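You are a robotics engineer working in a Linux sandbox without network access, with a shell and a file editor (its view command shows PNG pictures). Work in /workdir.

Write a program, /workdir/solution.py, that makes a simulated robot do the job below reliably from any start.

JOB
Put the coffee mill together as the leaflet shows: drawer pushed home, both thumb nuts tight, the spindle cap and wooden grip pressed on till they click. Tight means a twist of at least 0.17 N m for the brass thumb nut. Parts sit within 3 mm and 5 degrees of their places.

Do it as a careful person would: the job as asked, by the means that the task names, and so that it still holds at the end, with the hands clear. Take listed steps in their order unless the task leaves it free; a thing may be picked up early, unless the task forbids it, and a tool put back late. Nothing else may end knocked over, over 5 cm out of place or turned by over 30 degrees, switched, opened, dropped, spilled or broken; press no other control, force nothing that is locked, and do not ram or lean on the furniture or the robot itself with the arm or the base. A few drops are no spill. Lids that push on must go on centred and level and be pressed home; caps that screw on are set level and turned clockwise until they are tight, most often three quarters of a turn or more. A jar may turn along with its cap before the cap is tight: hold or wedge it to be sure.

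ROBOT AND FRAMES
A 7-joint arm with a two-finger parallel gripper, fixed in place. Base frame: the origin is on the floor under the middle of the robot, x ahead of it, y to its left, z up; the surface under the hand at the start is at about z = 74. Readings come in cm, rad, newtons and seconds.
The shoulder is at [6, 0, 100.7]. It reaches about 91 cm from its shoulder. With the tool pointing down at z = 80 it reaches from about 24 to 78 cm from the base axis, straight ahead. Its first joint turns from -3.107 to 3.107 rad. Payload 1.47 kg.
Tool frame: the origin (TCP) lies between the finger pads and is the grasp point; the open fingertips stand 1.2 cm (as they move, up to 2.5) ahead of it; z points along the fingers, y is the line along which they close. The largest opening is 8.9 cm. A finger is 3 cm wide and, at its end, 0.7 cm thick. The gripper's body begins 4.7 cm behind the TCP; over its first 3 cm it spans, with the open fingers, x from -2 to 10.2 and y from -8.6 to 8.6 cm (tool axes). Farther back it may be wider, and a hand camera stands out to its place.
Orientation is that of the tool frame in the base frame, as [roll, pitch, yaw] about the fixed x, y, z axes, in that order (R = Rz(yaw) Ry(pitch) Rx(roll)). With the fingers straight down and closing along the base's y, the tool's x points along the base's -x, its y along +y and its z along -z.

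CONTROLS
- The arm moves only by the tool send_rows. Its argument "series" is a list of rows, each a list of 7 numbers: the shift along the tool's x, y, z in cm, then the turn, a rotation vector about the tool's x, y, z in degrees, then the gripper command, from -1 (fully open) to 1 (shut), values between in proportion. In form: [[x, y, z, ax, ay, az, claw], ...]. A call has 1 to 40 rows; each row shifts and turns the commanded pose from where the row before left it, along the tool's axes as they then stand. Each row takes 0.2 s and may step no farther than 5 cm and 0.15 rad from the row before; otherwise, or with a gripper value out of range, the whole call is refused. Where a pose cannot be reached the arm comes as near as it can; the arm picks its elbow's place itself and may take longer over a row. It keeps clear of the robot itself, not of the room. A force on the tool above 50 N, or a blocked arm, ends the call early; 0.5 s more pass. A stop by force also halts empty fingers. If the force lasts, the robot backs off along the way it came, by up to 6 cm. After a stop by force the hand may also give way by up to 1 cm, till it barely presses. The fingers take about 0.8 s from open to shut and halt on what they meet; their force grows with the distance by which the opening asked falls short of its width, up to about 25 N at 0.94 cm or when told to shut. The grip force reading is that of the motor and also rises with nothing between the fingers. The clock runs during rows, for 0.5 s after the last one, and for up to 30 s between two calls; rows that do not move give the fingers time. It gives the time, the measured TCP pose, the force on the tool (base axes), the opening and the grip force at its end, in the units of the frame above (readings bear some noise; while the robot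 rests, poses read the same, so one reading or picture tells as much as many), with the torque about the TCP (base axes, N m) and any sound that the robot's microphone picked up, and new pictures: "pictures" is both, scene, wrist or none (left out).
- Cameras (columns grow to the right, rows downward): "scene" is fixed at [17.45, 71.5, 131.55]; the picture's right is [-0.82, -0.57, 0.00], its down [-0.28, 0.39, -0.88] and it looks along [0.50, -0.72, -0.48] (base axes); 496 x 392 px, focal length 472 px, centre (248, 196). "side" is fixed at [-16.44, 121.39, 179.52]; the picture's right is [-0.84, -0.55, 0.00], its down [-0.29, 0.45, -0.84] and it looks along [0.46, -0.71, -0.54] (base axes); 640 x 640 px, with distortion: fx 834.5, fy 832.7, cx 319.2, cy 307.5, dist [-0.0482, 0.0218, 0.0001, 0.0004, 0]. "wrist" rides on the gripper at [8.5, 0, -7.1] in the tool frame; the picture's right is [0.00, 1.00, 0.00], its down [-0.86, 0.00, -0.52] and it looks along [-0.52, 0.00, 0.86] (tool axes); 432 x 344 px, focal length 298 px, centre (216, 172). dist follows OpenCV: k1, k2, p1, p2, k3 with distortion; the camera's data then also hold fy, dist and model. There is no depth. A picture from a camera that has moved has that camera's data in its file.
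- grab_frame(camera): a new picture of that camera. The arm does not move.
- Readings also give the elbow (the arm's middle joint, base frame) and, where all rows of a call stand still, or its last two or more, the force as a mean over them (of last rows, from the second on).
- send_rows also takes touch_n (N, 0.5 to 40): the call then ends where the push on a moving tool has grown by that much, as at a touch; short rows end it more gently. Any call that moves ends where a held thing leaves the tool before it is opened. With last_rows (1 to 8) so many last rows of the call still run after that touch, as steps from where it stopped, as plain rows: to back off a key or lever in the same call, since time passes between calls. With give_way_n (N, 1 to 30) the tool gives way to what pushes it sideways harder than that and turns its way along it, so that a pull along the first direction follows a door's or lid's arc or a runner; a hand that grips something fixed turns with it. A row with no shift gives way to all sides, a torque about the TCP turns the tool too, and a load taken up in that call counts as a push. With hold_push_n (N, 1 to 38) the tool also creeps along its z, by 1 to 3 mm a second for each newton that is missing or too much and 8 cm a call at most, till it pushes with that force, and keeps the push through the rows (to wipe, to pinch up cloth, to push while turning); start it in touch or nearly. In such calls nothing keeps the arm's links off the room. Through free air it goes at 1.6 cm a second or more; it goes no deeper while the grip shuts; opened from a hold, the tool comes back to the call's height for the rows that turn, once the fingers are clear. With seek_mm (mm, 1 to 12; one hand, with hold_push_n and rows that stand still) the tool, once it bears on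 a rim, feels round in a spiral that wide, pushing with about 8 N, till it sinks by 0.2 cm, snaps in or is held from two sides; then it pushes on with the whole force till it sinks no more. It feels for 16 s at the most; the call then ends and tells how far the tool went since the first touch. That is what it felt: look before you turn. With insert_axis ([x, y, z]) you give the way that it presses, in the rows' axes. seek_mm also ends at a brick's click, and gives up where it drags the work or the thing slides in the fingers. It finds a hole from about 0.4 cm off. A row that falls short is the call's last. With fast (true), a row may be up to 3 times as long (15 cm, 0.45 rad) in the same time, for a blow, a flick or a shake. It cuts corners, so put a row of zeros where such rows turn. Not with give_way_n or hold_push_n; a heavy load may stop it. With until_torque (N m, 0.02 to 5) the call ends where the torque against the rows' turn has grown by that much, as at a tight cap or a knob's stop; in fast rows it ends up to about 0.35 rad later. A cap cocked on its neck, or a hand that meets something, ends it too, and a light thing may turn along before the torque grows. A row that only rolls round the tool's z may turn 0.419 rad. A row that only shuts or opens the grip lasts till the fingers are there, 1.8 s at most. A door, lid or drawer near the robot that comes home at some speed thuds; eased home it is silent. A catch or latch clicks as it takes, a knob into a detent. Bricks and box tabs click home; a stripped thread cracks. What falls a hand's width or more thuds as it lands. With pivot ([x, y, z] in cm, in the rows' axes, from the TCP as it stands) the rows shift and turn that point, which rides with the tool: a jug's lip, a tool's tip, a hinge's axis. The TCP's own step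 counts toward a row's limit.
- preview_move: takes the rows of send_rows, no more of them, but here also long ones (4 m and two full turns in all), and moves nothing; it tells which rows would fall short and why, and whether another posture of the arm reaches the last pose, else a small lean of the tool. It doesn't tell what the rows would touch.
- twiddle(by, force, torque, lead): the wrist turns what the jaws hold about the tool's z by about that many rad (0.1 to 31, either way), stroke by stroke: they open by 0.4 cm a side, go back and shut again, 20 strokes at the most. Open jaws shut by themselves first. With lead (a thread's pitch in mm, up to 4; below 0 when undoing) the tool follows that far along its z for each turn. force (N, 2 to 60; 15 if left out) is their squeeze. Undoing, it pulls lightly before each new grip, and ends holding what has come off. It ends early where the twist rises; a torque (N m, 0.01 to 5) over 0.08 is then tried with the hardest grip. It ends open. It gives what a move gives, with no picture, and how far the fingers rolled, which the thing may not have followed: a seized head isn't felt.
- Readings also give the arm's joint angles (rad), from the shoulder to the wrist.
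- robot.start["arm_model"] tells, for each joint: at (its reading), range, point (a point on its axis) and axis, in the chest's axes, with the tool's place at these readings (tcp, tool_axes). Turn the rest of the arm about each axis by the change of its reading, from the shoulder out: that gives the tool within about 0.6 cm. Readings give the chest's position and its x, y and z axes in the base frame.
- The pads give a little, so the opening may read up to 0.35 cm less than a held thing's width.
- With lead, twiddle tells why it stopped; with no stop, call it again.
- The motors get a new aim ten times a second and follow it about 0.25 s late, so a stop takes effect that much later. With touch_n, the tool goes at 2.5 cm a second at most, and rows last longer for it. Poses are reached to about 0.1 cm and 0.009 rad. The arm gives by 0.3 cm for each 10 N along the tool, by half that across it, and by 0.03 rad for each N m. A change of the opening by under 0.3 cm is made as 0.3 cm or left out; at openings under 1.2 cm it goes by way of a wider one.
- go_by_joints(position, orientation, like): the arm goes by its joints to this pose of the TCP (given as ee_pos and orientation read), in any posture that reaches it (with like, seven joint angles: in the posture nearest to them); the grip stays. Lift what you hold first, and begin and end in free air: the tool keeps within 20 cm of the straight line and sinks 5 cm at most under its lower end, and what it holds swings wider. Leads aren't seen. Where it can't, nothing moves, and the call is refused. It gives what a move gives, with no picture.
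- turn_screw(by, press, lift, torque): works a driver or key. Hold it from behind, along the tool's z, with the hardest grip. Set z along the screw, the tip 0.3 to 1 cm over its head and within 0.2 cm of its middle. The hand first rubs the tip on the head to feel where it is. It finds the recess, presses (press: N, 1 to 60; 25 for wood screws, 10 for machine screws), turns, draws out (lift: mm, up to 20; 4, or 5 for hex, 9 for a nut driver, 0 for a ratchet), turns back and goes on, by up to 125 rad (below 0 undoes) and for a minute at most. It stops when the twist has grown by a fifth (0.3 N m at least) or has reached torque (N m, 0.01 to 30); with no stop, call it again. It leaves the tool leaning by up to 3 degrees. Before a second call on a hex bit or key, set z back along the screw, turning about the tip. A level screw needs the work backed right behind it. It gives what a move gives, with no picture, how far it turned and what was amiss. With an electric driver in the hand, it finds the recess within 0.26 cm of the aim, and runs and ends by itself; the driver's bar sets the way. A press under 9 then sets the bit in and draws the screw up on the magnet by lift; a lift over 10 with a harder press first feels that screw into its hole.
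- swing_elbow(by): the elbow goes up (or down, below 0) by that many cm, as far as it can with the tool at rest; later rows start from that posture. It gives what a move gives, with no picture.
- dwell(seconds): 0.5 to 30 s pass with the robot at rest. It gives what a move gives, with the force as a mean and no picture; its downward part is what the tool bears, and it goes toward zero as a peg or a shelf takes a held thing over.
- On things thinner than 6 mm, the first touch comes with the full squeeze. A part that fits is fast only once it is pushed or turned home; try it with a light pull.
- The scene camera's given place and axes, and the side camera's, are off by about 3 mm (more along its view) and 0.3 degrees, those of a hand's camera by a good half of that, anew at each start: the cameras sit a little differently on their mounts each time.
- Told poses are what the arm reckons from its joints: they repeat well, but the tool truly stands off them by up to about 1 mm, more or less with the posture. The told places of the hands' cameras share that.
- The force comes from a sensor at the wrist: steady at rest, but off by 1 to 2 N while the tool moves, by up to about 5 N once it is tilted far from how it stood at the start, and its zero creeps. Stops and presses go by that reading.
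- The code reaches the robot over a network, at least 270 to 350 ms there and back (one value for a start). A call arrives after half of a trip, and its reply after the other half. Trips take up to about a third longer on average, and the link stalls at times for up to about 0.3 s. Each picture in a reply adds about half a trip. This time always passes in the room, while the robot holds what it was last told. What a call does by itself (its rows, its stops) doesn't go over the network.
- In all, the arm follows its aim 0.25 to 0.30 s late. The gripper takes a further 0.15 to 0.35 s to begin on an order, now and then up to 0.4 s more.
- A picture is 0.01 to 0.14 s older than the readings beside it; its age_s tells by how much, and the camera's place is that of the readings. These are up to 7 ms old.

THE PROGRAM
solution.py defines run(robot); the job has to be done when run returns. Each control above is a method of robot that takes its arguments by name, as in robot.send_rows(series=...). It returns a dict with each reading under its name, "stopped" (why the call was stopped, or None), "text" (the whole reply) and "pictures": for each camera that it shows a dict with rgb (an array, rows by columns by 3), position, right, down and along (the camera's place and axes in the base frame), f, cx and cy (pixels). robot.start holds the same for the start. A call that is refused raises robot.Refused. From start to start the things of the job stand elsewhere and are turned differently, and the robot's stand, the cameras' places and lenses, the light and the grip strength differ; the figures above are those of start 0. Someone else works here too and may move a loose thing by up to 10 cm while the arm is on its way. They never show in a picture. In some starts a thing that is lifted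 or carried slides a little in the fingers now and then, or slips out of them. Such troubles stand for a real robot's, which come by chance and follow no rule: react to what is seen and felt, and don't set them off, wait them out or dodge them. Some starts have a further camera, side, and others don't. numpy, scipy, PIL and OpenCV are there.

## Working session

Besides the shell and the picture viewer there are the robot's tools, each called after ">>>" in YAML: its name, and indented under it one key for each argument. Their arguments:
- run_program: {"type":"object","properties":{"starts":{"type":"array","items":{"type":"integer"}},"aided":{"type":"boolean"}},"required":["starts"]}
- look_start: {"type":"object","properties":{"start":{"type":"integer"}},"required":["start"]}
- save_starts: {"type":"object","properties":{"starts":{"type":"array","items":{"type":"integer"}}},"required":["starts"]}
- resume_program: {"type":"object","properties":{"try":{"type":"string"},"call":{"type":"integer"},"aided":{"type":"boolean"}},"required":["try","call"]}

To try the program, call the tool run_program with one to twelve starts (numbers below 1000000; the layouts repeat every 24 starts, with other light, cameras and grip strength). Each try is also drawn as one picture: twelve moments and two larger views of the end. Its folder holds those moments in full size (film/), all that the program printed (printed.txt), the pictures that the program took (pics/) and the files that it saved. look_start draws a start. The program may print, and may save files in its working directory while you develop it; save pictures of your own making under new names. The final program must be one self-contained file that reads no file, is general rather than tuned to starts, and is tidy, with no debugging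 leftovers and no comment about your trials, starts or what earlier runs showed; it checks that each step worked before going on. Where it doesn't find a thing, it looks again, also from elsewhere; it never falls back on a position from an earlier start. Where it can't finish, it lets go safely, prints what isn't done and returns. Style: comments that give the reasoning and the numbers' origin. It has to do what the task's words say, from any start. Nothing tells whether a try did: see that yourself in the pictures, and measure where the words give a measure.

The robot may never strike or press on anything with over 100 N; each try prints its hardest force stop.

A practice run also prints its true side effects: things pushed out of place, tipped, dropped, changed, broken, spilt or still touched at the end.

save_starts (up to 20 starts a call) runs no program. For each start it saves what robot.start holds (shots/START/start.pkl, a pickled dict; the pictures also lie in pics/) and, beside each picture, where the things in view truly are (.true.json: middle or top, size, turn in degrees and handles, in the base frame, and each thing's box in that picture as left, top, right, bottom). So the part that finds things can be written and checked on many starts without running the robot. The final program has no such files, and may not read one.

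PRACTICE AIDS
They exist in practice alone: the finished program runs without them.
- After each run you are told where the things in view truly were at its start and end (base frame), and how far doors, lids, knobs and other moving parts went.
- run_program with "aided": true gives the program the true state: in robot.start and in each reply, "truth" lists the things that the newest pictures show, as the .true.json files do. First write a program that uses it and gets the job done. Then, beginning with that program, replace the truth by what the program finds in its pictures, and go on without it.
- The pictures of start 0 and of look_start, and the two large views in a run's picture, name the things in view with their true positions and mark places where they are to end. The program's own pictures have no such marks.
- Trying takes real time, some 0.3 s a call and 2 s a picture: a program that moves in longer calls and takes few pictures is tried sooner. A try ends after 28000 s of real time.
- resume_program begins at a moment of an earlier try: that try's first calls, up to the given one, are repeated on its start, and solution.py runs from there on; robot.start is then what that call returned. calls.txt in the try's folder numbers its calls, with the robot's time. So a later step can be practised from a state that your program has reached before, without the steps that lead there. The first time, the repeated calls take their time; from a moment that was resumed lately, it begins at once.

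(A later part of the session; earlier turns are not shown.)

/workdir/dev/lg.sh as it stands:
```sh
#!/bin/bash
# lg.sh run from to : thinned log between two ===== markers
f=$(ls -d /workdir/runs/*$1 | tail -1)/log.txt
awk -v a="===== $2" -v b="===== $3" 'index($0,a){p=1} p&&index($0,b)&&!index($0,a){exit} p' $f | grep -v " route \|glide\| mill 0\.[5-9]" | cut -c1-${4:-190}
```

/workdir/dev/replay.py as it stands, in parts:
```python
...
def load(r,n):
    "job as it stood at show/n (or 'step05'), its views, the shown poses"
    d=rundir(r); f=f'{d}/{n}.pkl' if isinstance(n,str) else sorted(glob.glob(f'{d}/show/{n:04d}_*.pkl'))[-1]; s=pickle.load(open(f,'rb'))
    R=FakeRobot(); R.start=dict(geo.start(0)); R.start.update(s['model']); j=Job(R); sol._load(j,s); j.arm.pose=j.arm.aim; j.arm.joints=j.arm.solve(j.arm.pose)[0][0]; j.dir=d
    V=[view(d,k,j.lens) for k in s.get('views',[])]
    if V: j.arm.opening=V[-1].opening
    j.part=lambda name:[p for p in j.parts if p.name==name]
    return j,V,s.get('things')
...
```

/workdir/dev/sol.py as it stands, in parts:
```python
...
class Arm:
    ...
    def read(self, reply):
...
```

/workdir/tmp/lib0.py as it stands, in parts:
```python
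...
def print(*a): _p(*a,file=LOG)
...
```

View /workdir/tmp/a.png

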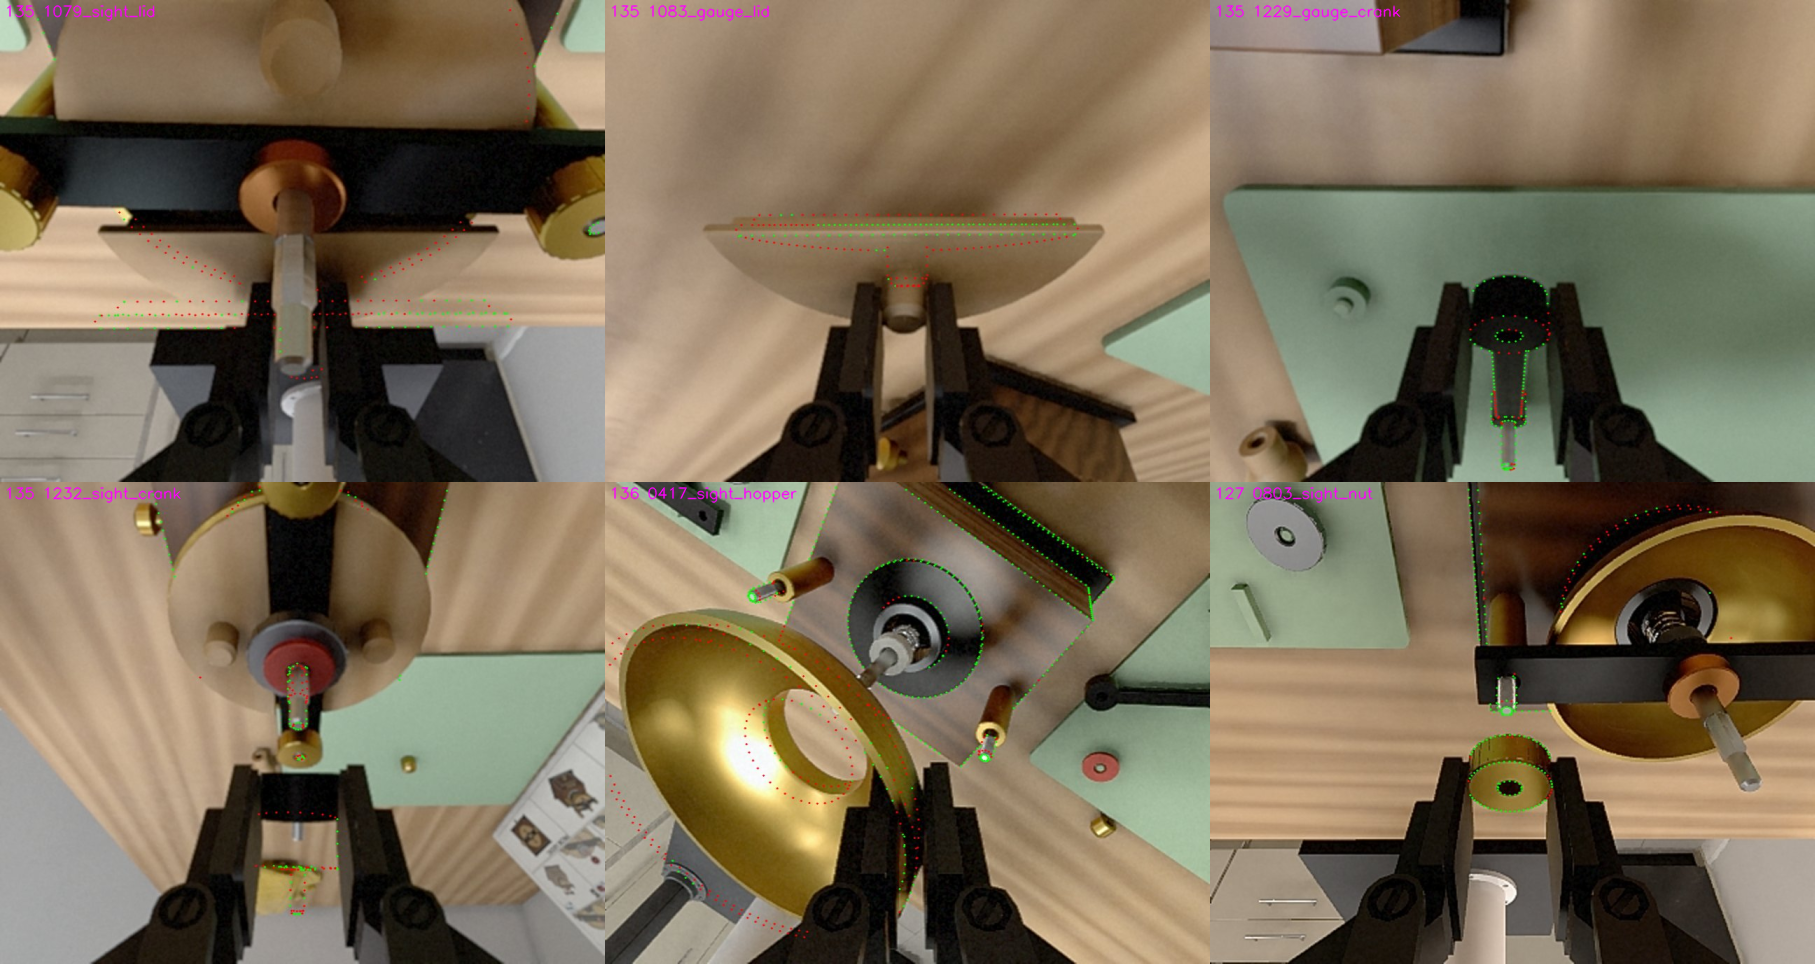

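```bash
cd /workdir; cat > dev/t_ex.py <<'E'
import sys,re,glob,collections
res=collections.defaultdict(list)
for f in sorted(glob.glob(f'/workdir/runs/{sys.argv[1]}*/log.txt')):
    L=open(f).read().split('\n')
    for i,l in enumerate(L):
        m=re.search(r'#(\d+) examine (\w+) \[(.*)\] short (\S+) aside (\S+) askew (\S+)',l)
        if m:
            t=re.search(r'mine-true \[(.*?)\]',L[i+1]); e=max(abs(float(k)) for k in t.group(1).split()) if t else -1
            res[m.group(2)].append((max(map(float,m.group(3).split(','))),float(m.group(4)),float(m.group(5)),float(m.group(6)),e,f.split('start')[1][:-8]+':'+m.group(1)))
for n,v in res.items():
    v.sort(); print(n,' | '.join('%.2f s%.2f a%.2f k%.0f%s'%(*x[:4],(' E%.1f '%x[4]+x[5]) if x[4]>.3 else (' '+x[5] if x[0]<.42 or x[2]>.3 or x[3]>5 else '')) for x in v[:int(sys.argv[2])]))
E
python dev/t_ex.py 033 14
```

```text
drawer 0.58 s0.07 a0.11 k0 | 0.58 s4.59 a0.11 k1 | 0.59 s4.43 a0.08 k1 | 0.61 s4.54 a0.04 k0 | 0.61 s4.55 a0.08 k1 | 0.61 s4.59 a0.10 k1 | 0.62 s4.54 a0.20 k1 | 0.64 s4.52 a0.09 k1 | 0.65 s-0.09 a0.22 k0 | 0.65 s-0.05 a0.11 k1 | 0.66 s-0.09 a0.31 k1 124:147 | 0.66 s4.49 a0.06 k0 | 0.66 s4.53 a0.07 k0 | 0.68 s-0.10 a0.13 k1
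burr 0.76 s0.04 a0.06 k1 | 0.77 s0.01 a0.06 k1 | 0.80 s-0.01 a0.06 k1 | 0.81 s-0.01 a0.05 k1 | 0.81 s0.05 a0.06 k0 | 0.82 s-0.04 a0.05 k1 | 0.82 s0.01 a0.04 k0 | 0.82 s0.07 a0.03 k0 | 0.83 s-0.02 a0.05 k1 | 0.83 s0.00 a0.08 k0
spindle 0.56 s0.00 a0.04 k0 | 0.58 s0.05 a0.09 k0 | 0.58 s0.11 a0.03 k0 | 0.60 s-0.01 a0.01 k0 | 0.60 s-0.01 a0.03 k0 | 0.62 s0.01 a0.03 k0 | 0.62 s0.04 a0.03 k0 | 0.63 s0.10 a0.06 k0 | 0.64 s-0.05 a0.06 k0 | 0.71 s-0.03 a0.04 k0
spring 0.30 s5.98 a0.18 k4 E7.5 127:267 | 0.39 s-0.22 a0.10 k3 E4.0 133:428 | 0.58 s-0.10 a0.13 k6 127:322 | 0.58 s0.11 a0.15 k1 | 0.61 s0.00 a0.09 k4 | 0.61 s0.07 a0.13 k0 | 0.64 s-0.17 a0.12 k8 124:276 | 0.64 s-0.16 a0.11 k1 | 0.64 s-0.04 a0.13 k1 | 0.67 s-0.10 a0.10 k1 | 0.69 s0.06 a0.19 k2
collar 0.23 s4.88 a0.10 k3 E6.8 133:456 | 0.75 s0.01 a0.09 k2 | 0.76 s-0.05 a0.03 k2 | 0.77 s-0.17 a0.05 k2 | 0.77 s-0.11 a0.06 k2 | 0.78 s-0.03 a0.08 k2 | 0.79 s-0.03 a0.04 k0 | 0.79 s-0.02 a0.09 k2 | 0.80 s-0.04 a0.05 k1 | 0.80 s0.02 a0.09 k2
pillar 0.72 s-0.03 a0.05 k0 | 0.75 s-0.02 a0.01 k0 | 0.76 s-0.07 a0.08 k0 | 0.77 s-0.04 a0.03 k0 | 0.77 s-0.01 a0.07 k0 | 0.78 s-0.06 a0.10 k0 | 0.79 s-0.05 a0.09 k0 | 0.79 s-0.01 a0.08 k0 | 0.79 s0.00 a0.10 k0 | 0.80 s-0.07 a0.05 k0 | 0.80 s-0.05 a0.09 k0 | 0.81 s-0.09 a0.08 k0 | 0.82 s-0.07 a0.09 k0 | 0.83 s-0.09 a0.07 k0
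hopper 0.62 s0.08 a0.25 k1 | 0.71 s-0.01 a0.05 k0 | 0.75 s-0.04 a0.10 k0 | 0.77 s-0.02 a0.10 k0 | 0.77 s0.04 a0.16 k0 | 0.78 s0.04 a0.11 k0 | 0.81 s0.03 a0.07 k0 | 0.81 s0.03 a0.13 k0
bridge 0.60 s-0.09 a0.05 k4 | 0.63 s-0.04 a0.11 k0 | 0.79 s-0.03 a0.13 k2 | 0.80 s-0.06 a0.09 k1 | 0.81 s-0.06 a0.09 k1 | 0.82 s-0.08 a0.08 k2 | 0.83 s-0.04 a0.06 k0 | 0.84 s-0.10 a0.10 k0
bush 0.61 s0.09 a0.05 k2 | 0.67 s-0.00 a0.11 k2 | 0.67 s0.10 a0.02 k1 | 0.72 s-0.04 a0.11 k4 | 0.72 s0.03 a0.12 k3 | 0.74 s0.03 a0.09 k2 | 0.76 s-0.01 a0.08 k1 | 0.76 s0.01 a0.04 k2
nut 0.66 s-0.13 a0.04 k2 | 0.70 s-0.08 a0.07 k5 131:675 | 0.70 s-0.04 a0.02 k2 | 0.70 s0.55 a0.07 k5 | 0.71 s-0.04 a0.01 k1 | 0.71 s-0.03 a0.02 k1 | 0.71 s0.06 a0.07 k2 | 0.71 s0.58 a0.11 k4 | 0.72 s0.00 a0.02 k1 | 0.73 s-0.06 a0.01 k2 | 0.73 s-0.04 a0.01 k1 | 0.73 s-0.02 a0.03 k2 | 0.73 s-0.02 a0.08 k4 | 0.73 s-0.00 a0.03 k2
lid 0.62 s0.05 a0.20 k0 | 0.65 s-0.13 a0.04 k2 | 0.65 s0.02 a0.17 k0 | 0.66 s-0.07 a0.22 k2 | 0.66 s-0.01 a0.07 k1 | 0.66 s0.06 a0.12 k0 | 0.68 s-0.08 a0.11 k1 | 0.69 s0.02 a0.15 k1 | 0.69 s0.02 a0.17 k2 | 0.71 s-0.16 a0.02 k1 | 0.71 s-0.02 a0.06 k2 | 0.75 s-0.13 a0.06 k2 | 0.76 s-0.20 a0.10 k2 | 0.77 s-0.11 a0.08 k2
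wheel 0.70 s-0.07 a0.05 k2 | 0.72 s-0.07 a0.12 k2 | 0.74 s0.01 a0.07 k2 | 0.75 s-0.07 a0.02 k1 | 0.75 s-0.06 a0.03 k3 | 0.78 s-0.04 a0.11 k1 | 0.78 s-0.02 a0.10 k2
washer 0.73 s-0.04 a0.07 k1 | 0.80 s-0.03 a0.07 k1 | 0.81 s-0.01 a0.06 k3 | 0.82 s-0.05 a0.05 k2 | 0.83 s-0.03 a0.06 k3 | 0.84 s-0.04 a0.05 k2 | 0.88 s-0.01 a0.11 k2
crank 0.61 s0.09 a0.05 k3 | 0.61 s0.11 a0.01 k3 | 0.62 s0.01 a0.11 k2 | 0.62 s0.09 a0.09 k4 | 0.64 s0.16 a0.07 k4 | 0.67 s0.07 a0.05 k4 | 0.68 s0.09 a0.03 k2
cap 0.63 s0.08 a0.12 k8 135:1327 | 0.63 s0.20 a0.06 k7 135:1311 | 0.66 s0.00 a0.06 k6 128:1120 | 0.66 s0.05 a0.14 k6 120:974 | 0.67 s-0.01 a0.16 k5 | 0.67 s-0.00 a0.07 k2 | 0.68 s-0.04 a0.04 k5 124:903 | 0.69 s0.10 a0.08 k4 | 0.69 s0.10 a0.11 k2 | 0.70 s-0.08 a0.08 k3 | 0.70 s-0.02 a0.12 k2 | 0.70 s0.14 a0.17 k4
grip 0.17 s5.93 a0.05 k1 120:1023 | 0.23 s-0.03 a0.23 k4 127:1487 | 0.24 s5.19 a0.10 k2 135:1405 | 0.56 s0.36 a0.28 k4 | 0.58 s0.22 a0.02 k2 | 0.63 s-0.02 a0.13 k7 128:1191 | 0.63 s0.21 a0.17 k4 | 0.64 s0.09 a0.15 k4 | 0.64 s0.16 a0.17 k4 | 0.67 s0.09 a0.29 k11 123:1002
```

```bash
cd /workdir; for s in 120 127 136; do echo == $s; dev/lg.sh 033_start$s bush nut 150 | grep -v "true iron\|true mill\|confirm\|take \|plan\|grip " | awk '/TROUBLE/{n++} n<1||/TROUBLE|lowered|examine/' | cut -c1-130| head -42; done
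```

```text
== 120
 887.9 #481 ===== bush cpu 62
 895.3 #485       true bearing bush [58.4, 31.2, 74.7] tilt 0 yaw 79.0 mine-true [-0.07  0.04 -0.  ] tilt 1.7
 901.6 #488       true bearing bush [58.4, 31.2, 74.7] tilt 0 yaw 79.0 mine-true [-0.06  0.02  0.01] tilt 2.4
 911.1 #493 gauge bush 0.68 0.73 [-0.02 -0.02  0.02] [-0.69  0.88  0.01] 2.41
 911.1 #493       true bearing bush [58.4, 31.2, 77.8] tilt 0 yaw 78.0 mine-true [-0.04 -0.01 -0.11] tilt 1.6
 915.1 #496 gauge bush 0.75 0.75 [-0.01 -0.02  0.12] [ 0.73  3.14 -0.09] 2.41
 915.1 #496       true bearing bush [55.9, -11.1, 96.3] tilt 2 yaw -18.0 mine-true [-0.04 -0.07  0.04] tilt 3.2
 915.1 #496 guide spindle [0.47 0.47] [ 0.03  0.05 19.05] [ 0.25 -0.15 -0.  ]
 915.1 #496       true bearing bush [55.9, -11.1, 96.3] tilt 2 yaw -18.0 mine-true [-0.04 -0.07  0.04] tilt 3.2
 920.8 #498 gate 19.3 0 18.61 [ 0.8 -0.4 -0.1] [-0.08 -0.02]
 925.9 #500 stall? 15.13 15.1 [ 1.  -0.5  0. ]
 925.9 #501 gauge bush 0.58 0.4 [-0.   -0.   -0.02] [ 0.54 -0.46 -0.03] 2.41
 925.9 #501       true bearing bush [56.0, -11.1, 89.8] tilt 2 yaw -18.0 mine-true [-0.03 -0.04  0.02] tilt 0.6
 925.9 #501 guide bridge [0.66] [ 0.04 -0.06 18.91] [ 0. -0. -0.]
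 925.9 #501       true bearing bush [56.0, -11.1, 89.8] tilt 2 yaw -18.0 mine-true [-0.03 -0.04  0.02] tilt 0.6
 931.6 #504 gate 14.5 0 14.61 [ 0.5 -0.2  0.6] [-0.01  0.02]
 933.0 #506 gauge bush 0.64 0.64 [-0.12  0.02  0.  ] [ 0.23 -1.04 -0.04] 2.41
 933.0 #506       true bearing bush [55.9, -11.1, 89.9] tilt 1 yaw -18.0 mine-true [-0.16 -0.   -0.12] tilt 1.2
 933.0 #506 guide bridge [0.66] [ 0.04 -0.06 18.91] [ 0. -0. -0.]
 933.0 #506       true bearing bush [55.9, -11.1, 89.9] tilt 1 yaw -18.0 mine-true [-0.16 -0.   -0.12] tilt 1.2
 939.3 #509 gate 14.5 1 14.5 [ 0.6 -0.2  0.4] [-0.03 -0.01]
 949.7 #515 gate 14.5 2 14.5 [ 0.7 -0.4  0.7] [0.01 0.1 ]
 956.4 #519 gate 14.5 3 14.51 [ 0.7 -0.3  0.3] [-0.02 -0.15]
 963.2 #523 gate 14.5 4 14.53 [ 0.8 -0.2  0.7] [-0.08  0.06]
 969.9 #527 gate 14.5 5 14.5 [ 0.3 -0.3  0.5] [ 0.09 -0.1 ]
 976.6 #531 gate 14.5 6 14.49 [ 1.  -0.2  0.6] [-0.1  -0.09]
 983.5 #535 gate 14.5 7 14.53 [0.4 0.  0.4] [0.11 0.06]
 984.8 #537 gauge bush 0.6 0.37 [-0.01  0.    0.  ] [ 0.   -1.86 -0.01] 2.41
 984.8 #537       true bearing bush [56.0, -11.3, 89.8] tilt 2 yaw -19.0 mine-true [-0.21  0.07 -0.08] tilt 1.8
 984.8 #537 guide bridge [0.66] [ 0.04 -0.03 18.91] [ 0. -0. -0.]
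 984.8 #537       true bearing bush [56.0, -11.3, 89.8] tilt 2 yaw -19.0 mine-true [-0.21  0.07 -0.08] tilt 1.8
 991.1 #540 gate 14.5 8 14.48 [0.6 0.  0.4] [-0.03  0.35]
 997.9 #544 gate 14.5 9 14.49 [ 0.9 -0.4  0.6] [ 0.01 -0.37]
1005.0 #548 gate 14.5 10 14.47 [ 0.7 -0.4  0.8] [-0.25  0.26]
1012.0 #552 gate 14.5 11 14.48 [ 0.9 -0.4  0.5] [ 0.28 -0.23]
1019.1 #556 gate 14.5 12 14.48 [ 0.8 -0.6  0.3] [-0.26 -0.26]
1026.2 #560 gate 14.5 13 14.5 [ 0.6 -0.6  0.3] [0.23 0.24]
1033.3 #564 gate 14.5 14 14.49 [ 0.8 -0.3  0.3] [-0.31 -0.  ]
1034.6 #566 gauge bush 0.62 0.62 [ 0.01  0.   -0.  ] [-0.24 -0.54  0.02] 2.41
1034.6 #566       true bearing bush [56.0, -10.8, 89.8] tilt 0 yaw -19.0 mine-true [-0.2  -0.01 -0.08] tilt 0.7
1034.6 #566 guide bridge [0.59] [ 0.05 -0.03 18.91] [ 0. -0. -0.]
1034.6 #566       true bearing bush [56.0, -10.8, 89.8] tilt 0 yaw -19.0 mine-true [-0.2  -0.01 -0.08] tilt 0.7
== 127
1015.2 #566 ===== bush cpu 80
1021.1 #570       true bearing bush [55.2, 34.7, 74.7] tilt 0 yaw 19.0 mine-true [ 0.02 -0.03 -0.04] tilt 1.7
1026.2 #573       true bearing bush [55.2, 34.7, 74.7] tilt 0 yaw 19.0 mine-true [ 0.01 -0.02 -0.05] tilt 1.5
1035.0 #577    ! send_rows stopped in row 6: the held thing left the tool; the commanded pose is now the measured one [] open 0.0
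1036.1 #578 TROUBLE the bush slipped out of the fingers
1283.9 #735 TROUBLE the bush does not go into its place
1355.9 #778 lowered 13.89 13.75 [0.3 0.7 0.3]
1366.7 #786 examine bush [0.74, 0.74] short 0.03 aside 0.09 askew 2.4
== 136
1047.5 #550 ===== bush cpu 87
1056.3 #556       true bearing bush [48.1, 49.5, 74.7] tilt 0 yaw 179.0 mine-true [ 0.08 -0.07  0.02] tilt 1.9
1061.3 #559       true bearing bush [48.1, 49.5, 74.7] tilt 0 yaw 179.0 mine-true [ 0.08 -0.06  0.01] tilt 1.5
1071.1 #564 gauge bush 0.8 0.8 [ 0.05 -0.01 -0.02] [ 0.96 -1.05  0.05] 2.4
1071.1 #564       true bearing bush [48.1, 49.5, 77.7] tilt 0 yaw 179.0 mine-true [ 0.03 -0.06 -0.02] tilt 1.2
1073.8 #566 gauge bush 0.74 0.74 [0. 0. 0.] [0.67 0.35 0.02] 2.4
1073.8 #566       true bearing bush [55.9, 4.1, 96.4] tilt 1 yaw 135.0 mine-true [ 0.02 -0.07 -0.04] tilt 0.9
1073.8 #566 guide spindle [0.59 0.59] [-0.02 -0.   19.1 ] [-0.07 -0.21 -0.11]
1073.8 #566       true bearing bush [55.9, 4.1, 96.4] tilt 1 yaw 135.0 mine-true [ 0.02 -0.07 -0.04] tilt 0.9
1079.8 #568 gate 19.3 0 18.74 [ 0.2  0.2 -1.3] [-0.    0.07]
1084.8 #570 stall? 15.24 15.1 [ 0.2  0.2 -1.1]
1084.8 #571 gauge bush 0.65 0.66 [-0.   -0.01 -0.01] [ 0.69 -0.58  0.05] 2.4
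1084.8 #571       true bearing bush [56.1, 4.0, 90.1] tilt 1 yaw 135.0 mine-true [-0.   -0.02 -0.08] tilt 0.9
1084.8 #571 guide bridge [0.62] [-0.07 -0.05 18.94] [ 0. -0. -0.]
1084.8 #571       true bearing bush [56.1, 4.0, 90.1] tilt 1 yaw 135.0 mine-true [-0.   -0.02 -0.08] tilt 0.9
1091.3 #574 gate 14.5 0 14.5 [ 0.   0.7 -0.6] [0.03 0.13]
1092.6 #576 gauge bush 0.56 0.53 [-0.02 -0.01  0.  ] [ 0.13  0.24 -0.06] 2.4
1092.6 #576       true bearing bush [56.0, 4.1, 89.8] tilt 2 yaw 135.0 mine-true [-0.   -0.1  -0.05] tilt 0.4
1092.6 #576 guide bridge [0.62] [-0.07 -0.05 18.94] [ 0. -0. -0.]
1092.6 #576       true bearing bush [56.0, 4.1, 89.8] tilt 2 yaw 135.0 mine-true [-0.   -0.1  -0.05] tilt 0.4
1098.8 #579 gate 14.5 1 14.45 [ 0.2  0.3 -1.8] [0.01 0.01]
1105.9 #583 gate 14.5 2 14.52 [ 0.   0.4 -0.8] [-0.01  0.18]
1112.7 #587 gate 14.5 3 14.52 [-0.3  0.2 -0.8] [ 0.02 -0.11]
1119.4 #591 gate 14.5 4 14.51 [ 0.2  0.2 -0.7] [-0.13  0.03]
1126.0 #595 gate 14.5 5 14.51 [ 0.   0.9 -0.9] [ 0.16 -0.04]
1132.6 #599 gate 14.5 6 14.51 [-0.1  0.2 -0.6] [-0.15 -0.14]
1139.6 #603 gate 14.5 7 14.5 [ 0.3  0.6 -0.8] [0.17 0.09]
1140.9 #605 gauge bush 0.59 0.59 [ 0.01 -0.01  0.  ] [-0.18 -1.1  -0.16] 2.4
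1140.9 #605       true bearing bush [56.0, 3.9, 89.8] tilt 1 yaw 135.0 mine-true [-0.02 -0.02 -0.05] tilt 1.1
1140.9 #605 guide bridge [0.62] [-0.07 -0.02 18.94] [ 0. -0. -0.]
1140.9 #605       true bearing bush [56.0, 3.9, 89.8] tilt 1 yaw 135.0 mine-true [-0.02 -0.02 -0.05] tilt 1.1
1147.3 #608 gate 14.5 8 14.49 [ 0.   0.2 -0.7] [0.02 0.36]
1154.1 #612 gate 14.5 9 14.53 [ 0.3  0.3 -0.9] [-0.  -0.3]
1161.1 #616 gate 14.5 10 14.5 [ 0.   0.4 -0.6] [-0.18  0.19]
1168.1 #620 gate 14.5 11 14.51 [ 0.3  0.6 -0.7] [ 0.22 -0.18]
1175.0 #624 gate 14.5 12 14.51 [-0.1  0.2 -0.4] [-0.21 -0.21]
1182.2 #628 gate 14.5 13 14.5 [ 0.2  0.5 -0.8] [0.29 0.26]
1189.4 #632 gate 14.5 14 14.51 [ 0.   0.5 -1. ] [-0.31  0.02]
1190.7 #634 gauge bush 0.48 0.51 [-0.02 -0.01  0.  ] [ 0.26 -2.02 -0.13] 2.4
1190.7 #634       true bearing bush [55.9, 4.4, 89.8] tilt 0 yaw 135.0 mine-true [-0.02 -0.01 -0.07] tilt 2.2
1190.7 #634 guide bridge [0.6] [-0.08 -0.02 18.94] [ 0. -0. -0.]
1190.7 #634       true bearing bush [55.9, 4.4, 89.8] tilt 0 yaw 135.0 mine-true [-0.02 -0.01 -0.07] tilt 2.2
```

```bash
cd /workdir; cat > dev/t_pecks.py <<'E'
import sys,re,glob,collections
res=collections.defaultdict(list)
for f in sorted(glob.glob(f'/workdir/runs/{sys.argv[1]}*/log.txt')):
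    step=None; last=None
    for l in open(f):
        m=re.search(r'===== (\w+)',l)
        if m: step=m.group(1)
        m=re.search(r'gate (\S+) (\d+) (\S+)',l)
        if m:
            k=(step,m.group(1)); n=int(m.group(2))
            if n==0: res[k].append([0,f.split('start')[1][:-8]])
            else: res[k][-1][0]=n
for k,v in res.items(): print(*k,len(v),'first try',sum(x[0]==0 for x in v),[f'{x[1]}:{x[0]}' for x in v if x[0]])
E
python dev/t_pecks.py 033; dev/lg.sh 033_start127 nut lid 150 | grep -v "true \|confirm\|take \|plan\|grip " | head -40
```

```text
burr 9.3 10 first try 9 ['128:1']
spindle 10.4 10 first try 10 []
spindle 7.6 10 first try 10 []
spring 19.3 11 first try 10 ['133:8']
collar 19.3 10 first try 10 []
pillar 15.9 16 first try 13 ['120:1', '123:1', '136:1']
hopper 19.3 8 first try 8 []
hopper 10.4 8 first try 6 ['127:10', '136:12']
bridge 19.3 8 first try 8 []
bridge 15.9 8 first try 7 ['127:4']
bush 19.3 18 first try 18 []
bush 14.5 12 first try 7 ['120:15', '120:4', '127:15', '135:15', '136:15']
nut 15.9 16 first try 15 ['127:15']
lid 15.2 16 first try 16 []
lid 13.6 15 first try 11 ['124:1', '127:1', '128:2', '135:2']
wheel 19.3 7 first try 7 []
washer 19.3 7 first try 7 []
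crank 19.3 7 first try 7 []
cap 19.3 7 first try 6 ['127:15']
grip 19.75 7 first try 3 ['123:1', '123:1', '124:1', '135:9']
1366.7 #786 ===== nut cpu 94
1387.9 #799 gauge nut 0.75 0.76 [-0.04  0.01  0.03] [ 0.78 -1.44 -0.21] 2.36
1394.3 #803 gauge nut 0.81 0.81 [-0.    0.01 -0.29] [-1.07  1.01  0.18] 2.36
1400.9 #806 gate 15.9 0 15.65 [ 0.5  0.6 -0.8] [-0.02  0.  ]
1402.8 #808 gauge nut 0.7 0.7 [ 0.34  0.01 -0.  ] [-0.23  1.05  0.04] 2.36
1409.0 #811 gate 15.9 1 16.11 [1.9 0.5 0.3] [0.03 0.14]
1415.1 #815 gate 15.9 2 16.03 [1.3 0.6 0.3] [0.01 0.21]
1420.9 #819 gate 15.9 3 16.16 [0.8 0.4 0.4] [-0.01 -0.19]
1426.8 #823 gate 15.9 4 16.13 [1.6 0.1 0.1] [-0.11  0.07]
1432.8 #827 gate 15.9 5 16.12 [0.6 0.3 0. ] [ 0.12 -0.07]
1438.3 #831 gate 15.9 6 16.12 [0.7 0.3 0.1] [-0.16 -0.11]
1444.2 #835 gate 15.9 7 16.12 [0.5 0.4 0.1] [0.12 0.07]
1446.0 #837 gauge nut 0.81 0.81 [-0.31 -0.01  0.  ] [ 0.44 -0.21 -0.12] 2.36
1452.5 #840 gate 15.9 8 15.87 [0.7 0.4 0.2] [0.09 0.3 ]
1459.0 #844 gate 15.9 9 15.91 [0.8 0.2 0.1] [ 0.03 -0.33]
1465.5 #848 gate 15.9 10 15.88 [0.8 0.3 0.4] [-0.24  0.23]
1471.9 #852 gate 15.9 11 15.9 [0.7 0.1 0.4] [ 0.19 -0.26]
1478.3 #856 gate 15.9 12 15.9 [0.6 0.4 0.4] [-0.23 -0.23]
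1484.8 #860 gate 15.9 13 15.87 [0.7 0.5 0.2] [0.19 0.19]
1491.7 #864 gate 15.9 14 15.76 [ 1.2 -0.6  0.1] [-0.2  -0.01]
1493.6 #866 gauge nut 0.79 0.8 [ 0.2  0.  -0. ] [ 0.14  0.82 -0.07] 2.36
1499.7 #869 gate 15.9 15 16.06 [0.9 0.2 0. ] [ 0.2  -0.01]
1501.3 #870 TROUBLE the nut does not go into its place
1501.3 #870 put_down nut [40.   -6.   74.68] 0 0 1.3
1504.8 #873 gauge nut 0.78 0.78 [-0.    0.   -0.01] [-0.32  0.33  0.02] 2.36
1551.6 #902 gauge nut 0.76 0.78 [-0.03  0.08  0.05] [-0.08 -0.02  0.01] 2.36
1559.3 #907 gauge nut 0.8 0.8 [ 0.   -0.02 -0.07] [-0.44  1.34  0.02] 2.36
1564.9 #909 gate 15.9 0 15.21 [ 0.7  1.  -0.6] [-0.03 -0.05]
1567.5 #911 stall? 15.02 15.29999999801501 [-1.4  1.8  0.5]
1567.5 #911 lowered 15.02 15.29999999801501 [-1.4  1.8  0.5]
1578.9 #919 examine nut [0.81, 0.81] short 0.53 aside 0.04 askew 3.2
1594.0 #925 stroke 0 True 2.4 [-0.01  0.    3.01] [0.5 0.  2.2] 
1605.9 #930 stroke 1 True 2.4 [ 0.08 -0.01  2.91] [ 1.9  1.8 -0.2] 
1617.8 #935 stroke 2 True 2.36 [ 0.   -0.01  2.83] [ 2.   0.6 -0.2] 
1629.3 #940 stroke 3 True 2.4 [ 0.01 -0.03  2.7 ] [ 1.2  0.2 -0.1] 
1640.9 #945 stroke 4 True 2.4 [0.02 0.   2.72] [ 1.7  0.8 -0.2] 
1652.9 #950 stroke 5 True 2.36 [ 0.01 -0.03  2.72] [ 0.6 -0.2 -0.1] 
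1664.4 #955 stroke 6 True 2.4 [-0.02  0.    2.72] [ 1.7  0.9 -0.2] 
1674.0 #960    ! send_rows stopped in row 6: the torque grew by the amount asked; the commanded pose is now the measu [] open 2.36
1674.0 #960 stroke 7 False 2.36 [0.04 0.1  2.77] [ 2.1  1.7 -0.1] stopped in row 6: the torque grew by the amount as
```

```bash
cd /workdir; ls runs/033_start123 runs/033_start123/film | head -60; ls runs/*.png | tail -3; tail -30 runs/033_start123/printed.txt | cut -c1-300
```

```text
runs/033_start123:
calls.txt
film
film.png
log.txt
pics
printed.txt
show
solution.py
step00.pkl
step01.pkl
step02.pkl
step03.pkl
step04.pkl
step05.pkl
step06.pkl
step07.pkl
step08.pkl
step09.pkl
step10.pkl
step11.pkl
step12.pkl
step13.pkl
step14.pkl
step15.pkl
step16.pkl
step17.pkl
step18.pkl
views

runs/033_start123/film:
00_0s.png
01_51s.png
02_126s.png
03_199s.png
04_310s.png
05_478s.png
06_658s.png
07_856s.png
08_1055s.png
09_1302s.png
10_1602s.png
11_1954s.png
Trying again: the fingers closed to 0.0 cm on the nut, not to 2.4
Trying again: the grip is not in line with its place
The mill is put together.ls: cannot access 'runs/*.png': No such file or directory
```

View /workdir/runs/033_start123/film.png

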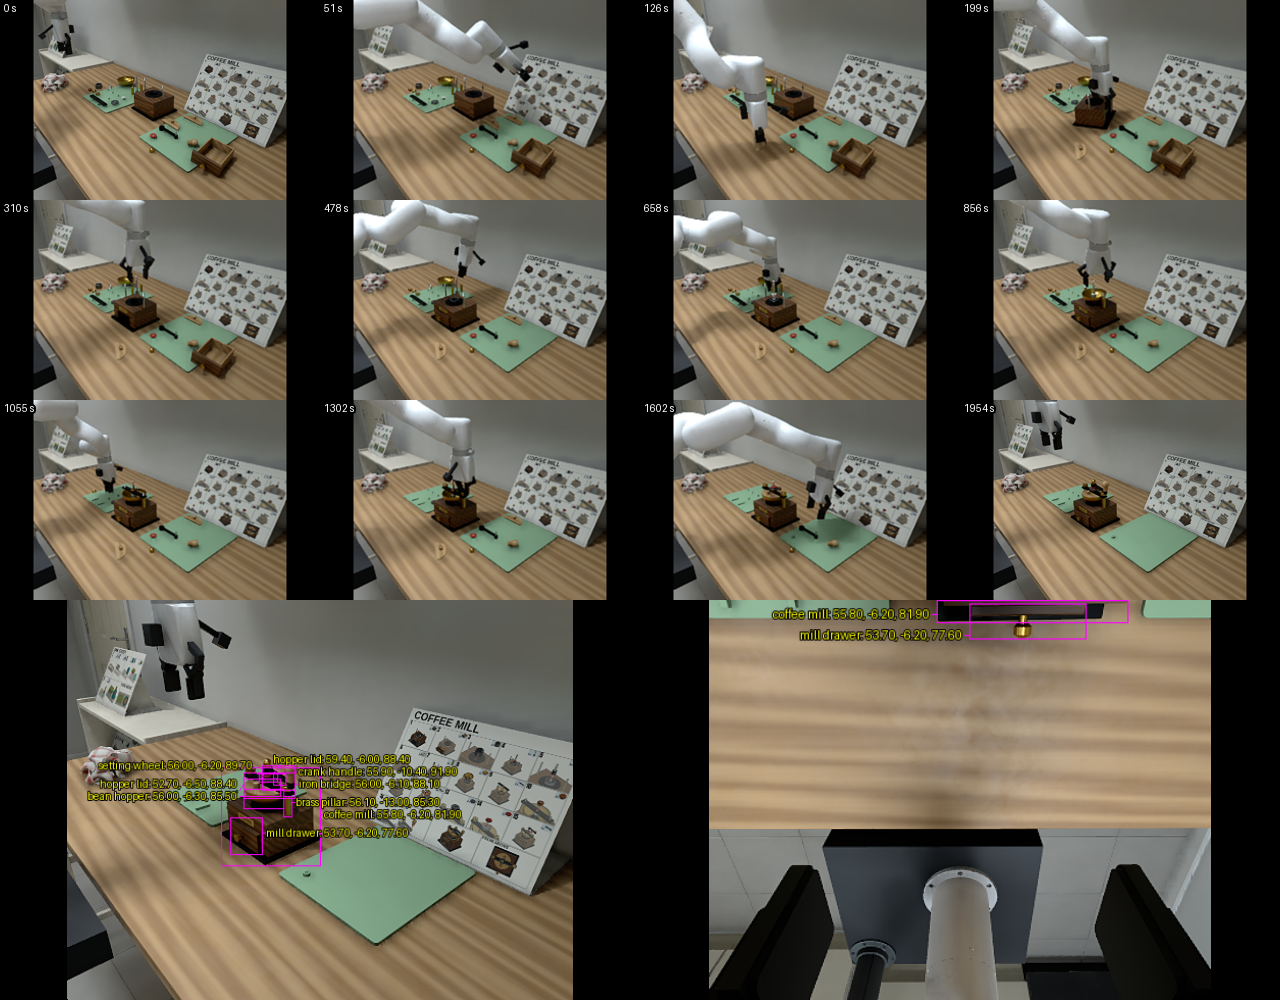

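```bash
cd /workdir; cat > dev/t_end.py <<'E'
import sys,glob,pickle
for d in sorted(glob.glob(f'/workdir/runs/{sys.argv[1]}*')):
    try: n0=pickle.load(open(d+'/step17.pkl','rb'))['n']
    except Exception: continue
    last=None; sp=None; out=[]
    for f in sorted(glob.glob(d+'/views/*.pkl')):
        n=int(f[-8:-4])
        if n<n0-12: continue
        T={t['name']:t for t in pickle.load(open(f,'rb'))['truth']}
        s=tuple((k[-6:],T[k]['tilt'],T[k]['yaw']) for k in ('crank handle','mill spindle','coffee mill') if k in T)
        if s!=last and len(s)>=2: out.append(f'{n}:'+' '.join(f'{a} {b}/{c:.0f}' for a,b,c in s)); last=s
    print(d[-12:],*out[:1],*out[-4:],sep=' | ')
E
python dev/t_end.py 033; python - <<'E'
import pickle,glob
f=sorted(glob.glob('/workdir/runs/033_start124/views/*.pkl'))[-1]
for t in pickle.load(open(f,'rb'))['truth']: print({k:v for k,v in t.items() if k!='box'})
E
```

```text
033_start120 | 946:handle 1/-91 pindle 0/-100 e mill 0/-91 | 946:handle 1/-91 pindle 0/-100 e mill 0/-91 | 972:handle 2/-95 pindle 1/-100 e mill 0/-91 | 986:handle 4/-100 pindle 0/-100 e mill 0/-91
033_start123 | 893:handle 4/-89 pindle 0/-149 e mill 0/-89 | 1018:handle 4/-89 pindle 0/-149 e mill 0/-89 | 1024:handle 4/-90 pindle 0/-150 e mill 0/-89 | 1034:handle 4/-90 pindle 1/-150 e mill 0/-89 | 1048:handle 4/-91 pindle 0/-151 e mill 0/-89
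033_start124 | 859:handle 4/-96 pindle 1/-96 e mill 0/-95 | 859:handle 4/-96 pindle 1/-96 e mill 0/-95 | 942:handle 4/-97 pindle 1/-97 e mill 0/-95 | 958:handle 4/-98 pindle 1/-98 e mill 0/-95
033_start127 | 1256:handle 3/-88 pindle 1/-143 e mill 0/-89 | 1280:handle 4/-85 pindle 1/-143 e mill 0/-89 | 1310:handle 5/-81 pindle 2/-141 e mill 0/-89 | 1343:handle 5/-80 pindle 2/-140 e mill 0/-89 | 1351:handle 5/-79 pindle 2/-139 e mill 0/-89
033_start128 | 1074:handle 4/-91 pindle 0/-91 e mill 0/-90 | 1175:handle 4/-92 pindle 1/-92 e mill 0/-90 | 1189:handle 4/-93 pindle 1/-93 e mill 0/-90 | 1219:handle 4/-95 pindle 1/-95 e mill 0/-90 | 1379:handle 4/-96 pindle 1/-96 e mill 0/-90
033_start135 | 1281:handle 4/-91 pindle 1/-90 e mill 0/-92 | 1349:handle 4/-90 pindle 1/-90 e mill 0/-92 | 1381:handle 4/-92 pindle 1/-92 e mill 0/-92 | 1403:handle 4/-90 pindle 0/-90 e mill 0/-92 | 1456:handle 4/-92 pindle 1/-92 e mill 0/-92
033_start136 | 1005:handle 4/-90 pindle 0/-90 e mill 0/-91 | 1005:handle 4/-90 pindle 0/-90 e mill 0/-91
{'name': 'coffee mill', 'centre': [55.7, -16.2, 81.9], 'size': [17.6, 16.0, 15.9], 'yaw': -95.0, 'tilt': 0, 'foot_top_z': [74.0, 89.9]}
{'name': 'ring burr', 'centre': [55.8, -16.2, 83.1], 'size': [4.2, 4.2, 2.6], 'yaw': 154.0, 'tilt': 0, 'foot_top_z': [81.8, 84.4]}
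{'name': 'mill spindle', 'centre': [55.8, -16.2, 86.7], 'size': [2.6, 2.6, 13.3], 'yaw': -98.0, 'tilt': 1, 'foot_top_z': [80.0, 93.3]}
{'name': 'coil spring', 'centre': [56.0, -16.3, 85.4], 'size': [1.6, 1.6, 2.0], 'yaw': -1.0, 'tilt': 1, 'foot_top_z': [84.4, 86.4]}
{'name': 'spring collar', 'centre': [55.8, -16.2, 86.8], 'size': [2.2, 2.2, 0.8], 'yaw': -124.0, 'tilt': 1, 'foot_top_z': [86.4, 87.2]}
{'name': 'bean hopper', 'centre': [55.7, -16.2, 85.5], 'size': [11.1, 11.1, 4.2], 'yaw': -137.0, 'tilt': 0, 'foot_top_z': [83.4, 87.6]}
{'name': 'brass pillar', 'centre': [56.4, -9.5, 85.3], 'size': [1.6, 1.6, 4.7], 'yaw': -72.0, 'tilt': 0, 'foot_top_z': [83.0, 87.7]}
{'name': 'hopper lid', 'centre': [52.5, -16.0, 88.4], 'size': [10.9, 4.4, 2.3], 'yaw': 85.0, 'tilt': 0, 'foot_top_z': [87.2, 89.5]}
{'name': 'brass pillar', 'centre': [55.2, -23.0, 85.3], 'size': [1.6, 1.6, 4.7], 'yaw': -79.0, 'tilt': 180, 'foot_top_z': [83.0, 87.7]}
{'name': 'hopper lid', 'centre': [59.1, -16.5, 88.4], 'size': [10.9, 4.4, 2.3], 'yaw': -94.0, 'tilt': 0, 'foot_top_z': [87.2, 89.5]}
{'name': 'iron bridge', 'centre': [55.9, -16.2, 88.1], 'size': [16.0, 2.2, 0.8], 'yaw': 86.0, 'tilt': 0, 'foot_top_z': [87.7, 88.5]}
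{'name': 'bearing bush', 'centre': [55.8, -16.2, 88.5], 'size': [2.4, 2.4, 1.5], 'yaw': 78.0, 'tilt': 0, 'foot_top_z': [87.8, 89.3]}
{'name': 'setting wheel', 'centre': [55.8, -16.2, 89.7], 'size': [4.0, 4.0, 0.8], 'yaw': -124.0, 'tilt': 0, 'foot_top_z': [89.3, 90.1]}
{'name': 'fibre washer', 'centre': [55.8, -16.2, 90.3], 'size': [2.8, 2.8, 0.4], 'yaw': -72.0, 'tilt': 1, 'foot_top_z': [90.1, 90.6]}
{'name': 'crank handle', 'centre': [55.2, -20.3, 91.9], 'size': [10.5, 2.4, 3.2], 'yaw': -98.0, 'tilt': 4, 'foot_top_z': [89.9, 93.9]}
{'name': 'mill drawer', 'centre': [53.5, -16.1, 77.6], 'size': [10.8, 14.5, 4.8], 'yaw': -95.0, 'tilt': 0, 'foot_top_z': [75.2, 80.0]}
```

```bash
cd /workdir; for s in 120 123 124 127 128 131 135 136; do echo == $s; grep -h "stroke [0-9]* False\|twiddle" runs/033_start$s/log.txt | grep -v '   ! send' | sed 's/stopped in row/row/; s/the commanded pose.*//; s/the torque grew.*//' | cut -c8-170 | head -9; done
```

```text
== 120
#708 stroke 7 False 2.35 [-0.04 -0.13  2.81] [0.7 0.2 0.5] row 6: 
#709    ! twiddle the twist at the wrist rose to the torque asked for ['fingers rolled: 0.0', 'strokes: 2'] open 3.57
#709 twiddle the twist at the wrist rose to the torque asked for  1.0, 0.0], [0.0, 0.0, 1.0]]|fingers rolled: 0.0|strokes: 2|stopped: the twist at the wrist rose t
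#785 stroke 7 False 2.35 [-0.13 -0.17  2.84] [-1.8 -0.7  0.5] row 6: 
#786    ! twiddle the twist at the wrist rose to the torque asked for ['fingers rolled: 0.524', 'strokes: 2'] open 3.57
#786 twiddle the twist at the wrist rose to the torque asked for .0, 0.0], [0.0, 0.0, 1.0]]|fingers rolled: 0.524|strokes: 2|stopped: the twist at the wrist rose t
== 123
#643 stroke 7 False 2.36 [0.04 0.17 2.78] [ 0.  -0.2  0.4] row 6: 
#644    ! twiddle the twist at the wrist rose to the torque asked for ['fingers rolled: 0.017', 'strokes: 2'] open 3.55
#644 twiddle the twist at the wrist rose to the torque asked for .0, 0.0], [0.0, 0.0, 1.0]]|fingers rolled: 0.017|strokes: 2|stopped: the twist at the wrist rose t
#721 stroke 7 False 2.36 [0.05 0.01 2.74] [-1.5 -2.   0.8] row 6: 
#722    ! twiddle the twist at the wrist rose to the torque asked for ['fingers rolled: 0.96', 'strokes: 2'] open 3.55
#722 twiddle the twist at the wrist rose to the torque asked for 1.0, 0.0], [0.0, 0.0, 1.0]]|fingers rolled: 0.96|strokes: 2|stopped: the twist at the wrist rose t
== 124
#546 stroke 7 False 2.36 [0.09 0.01 2.54] [-0.8 -1.3 -0.2] row 6: 
#547    ! twiddle the twist at the wrist rose to the torque asked for ['fingers rolled: 0.401', 'strokes: 2'] open 3.56
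#547 twiddle the twist at the wrist rose to the torque asked for .0, 0.0], [0.0, 0.0, 1.0]]|fingers rolled: 0.401|strokes: 2|stopped: the twist at the wrist rose t
#624 stroke 7 False 2.36 [-0.19 -0.14  2.79] [ 0.4  0.4 -0.2] row 6: 
#625    ! twiddle  ['fingers rolled: 6.004', 'strokes: 5'] open 3.56
#625 twiddle  : [-0.03, -0.01, 100.7]|chest axes: [[1.0, 0.0, 0.0], [0.0, 1.0, 0.0], [0.0, 0.0, 1.0]]|fingers rolled: 6.004|strokes: 5
#644 stroke 0 False 2.36 [ 0.06 -0.06  2.87] [ 0.7 -0.8  0.1] row 2: 
#645    ! twiddle the twist at the wrist rose to the torque asked for ['fingers rolled: 5.428', 'strokes: 4'] open 3.56
#645 twiddle the twist at the wrist rose to the torque asked for .0, 0.0], [0.0, 0.0, 1.0]]|fingers rolled: 5.428|strokes: 4|stopped: the twist at the wrist rose t
== 127
#960 stroke 7 False 2.36 [0.04 0.1  2.77] [ 2.1  1.7 -0.1] row 6: 
#961    ! twiddle  ['fingers rolled: 6.004', 'strokes: 5'] open 3.6
#961 twiddle  : [-0.02, -0.01, 100.7]|chest axes: [[1.0, 0.0, 0.0], [0.0, 1.0, 0.0], [0.0, 0.0, 1.0]]|fingers rolled: 6.004|strokes: 5
#980 stroke 0 False 2.36 [ 0.05 -0.06  2.83] [ 1.6  0.8 -0.2] row 2: 
#981    ! twiddle the twist at the wrist rose to the torque asked for ['fingers rolled: 0.175', 'strokes: 2'] open 3.56
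#981 twiddle the twist at the wrist rose to the torque asked for .0, 0.0], [0.0, 0.0, 1.0]]|fingers rolled: 0.175|strokes: 2|stopped: the twist at the wrist rose t
#1059 stroke 7 False 2.36 [-0.04 -0.01  2.73] [ 1.9  0.1 -0.2] row 6: 
#1060    ! twiddle  ['fingers rolled: 6.004', 'strokes: 6'] open 3.56
#1060 twiddle  : [-0.02, -0.01, 100.7]|chest axes: [[1.0, 0.0, 0.0], [0.0, 1.0, 0.0], [0.0, 0.0, 1.0]]|fingers rolled: 6.004|strokes: 6
== 128
#530 stroke 7 False 2.38 [0.11 0.15 2.84] [-1.8  0.5  1.1] row 6: 
#531    ! twiddle  ['fingers rolled: 6.004', 'strokes: 4'] open 3.56
#531 twiddle  : [-0.02, -0.01, 100.7]|chest axes: [[1.0, 0.0, 0.0], [0.0, 1.0, 0.0], [0.0, 0.0, 1.0]]|fingers rolled: 6.004|strokes: 4
#550 stroke 0 False 2.38 [-0.01  0.01  2.89] [-1.3  0.3  0.7] row 2: 
#551    ! twiddle  ['fingers rolled: 6.004', 'strokes: 3'] open 3.56
#551 twiddle  : [-0.02, -0.01, 100.7]|chest axes: [[1.0, 0.0, 0.0], [0.0, 1.0, 0.0], [0.0, 0.0, 1.0]]|fingers rolled: 6.004|strokes: 3
#570 stroke 0 False 2.38 [-0.01  0.    2.83] [-0.3  1.4  0.8] row 2: 
#571    ! twiddle  ['fingers rolled: 6.004', 'strokes: 3'] open 3.56
#571 twiddle  : [-0.02, -0.01, 100.7]|chest axes: [[1.0, 0.0, 0.0], [0.0, 1.0, 0.0], [0.0, 0.0, 1.0]]|fingers rolled: 6.004|strokes: 3
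== 131
#619 stroke 7 False 2.35 [0.1  0.14 2.76] [ 0.9 -1.1 -0.2] row 6: 
#620    ! twiddle  ['fingers rolled: 6.004', 'strokes: 4'] open 3.55
#620 twiddle   [-0.01, -0.01, 100.71]|chest axes: [[1.0, 0.0, 0.0], [0.0, 1.0, 0.0], [0.0, 0.0, 1.0]]|fingers rolled: 6.004|strokes: 4
#639 stroke 0 False 2.35 [ 0.04 -0.01  2.82] [0.3 0.5 0. ] row 3: 
#640    ! twiddle  ['fingers rolled: 6.004', 'strokes: 6'] open 3.55
#640 twiddle   [-0.01, -0.01, 100.71]|chest axes: [[1.0, 0.0, 0.0], [0.0, 1.0, 0.0], [0.0, 0.0, 1.0]]|fingers rolled: 6.004|strokes: 6
#660 stroke 0 False 2.35 [ 0.04 -0.03  2.77] [-0.2  0.7  1. ] row 2: 
#661    ! twiddle  ['fingers rolled: 6.004', 'strokes: 4'] open 3.6
#661 twiddle   [-0.01, -0.01, 100.71]|chest axes: [[1.0, 0.0, 0.0], [0.0, 1.0, 0.0], [0.0, 0.0, 1.0]]|fingers rolled: 6.004|strokes: 4
== 135
#887 stroke 7 False 2.34 [-0.01 -0.07  2.72] [-0.1 -0.5  0.3] row 6: 
#888    ! twiddle the twist at the wrist rose to the torque asked for ['fingers rolled: 0.942', 'strokes: 2'] open 3.57
#888 twiddle the twist at the wrist rose to the torque asked for .0, 0.0], [0.0, 0.0, 1.0]]|fingers rolled: 0.942|strokes: 2|stopped: the twist at the wrist rose t
#966 stroke 7 False 2.34 [0.04 0.01 2.8 ] [-0.5 -0.9  0.3] row 6: 
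#967    ! twiddle  ['fingers rolled: 6.004', 'strokes: 3'] open 3.6
#967 twiddle  : [-0.02, 0.01, 100.68]|chest axes: [[1.0, 0.0, 0.0], [0.0, 1.0, 0.0], [0.0, 0.0, 1.0]]|fingers rolled: 6.004|strokes: 3
#985 stroke 0 False 2.34 [ 0.06 -0.03  2.8 ] [ 0.6 -0.4  0.2] row 2: 
#986    ! twiddle  ['fingers rolled: 6.004', 'strokes: 4'] open 3.57
#986 twiddle  : [-0.02, 0.01, 100.68]|chest axes: [[1.0, 0.0, 0.0], [0.0, 1.0, 0.0], [0.0, 0.0, 1.0]]|fingers rolled: 6.004|strokes: 4
== 136
#758 stroke 7 False 2.36 [-0.04 -0.07  2.71] [ 0.7  0.5 -1.4] row 6: 
#759    ! twiddle the twist at the wrist rose to the torque asked for ['fingers rolled: 0.733', 'strokes: 2'] open 3.6
#759 twiddle the twist at the wrist rose to the torque asked for .0, 0.0], [0.0, 0.0, 1.0]]|fingers rolled: 0.733|strokes: 2|stopped: the twist at the wrist rose t
#835 stroke 7 False 2.36 [0.04 0.09 2.59] [ 1.   1.6 -1.2] row 6: 
#836    ! twiddle the twist at the wrist rose to the torque asked for ['fingers rolled: 0.017', 'strokes: 2'] open 3.56
#836 twiddle the twist at the wrist rose to the torque asked for .0, 0.0], [0.0, 0.0, 1.0]]|fingers rolled: 0.017|strokes: 2|stopped: the twist at the wrist rose t
```

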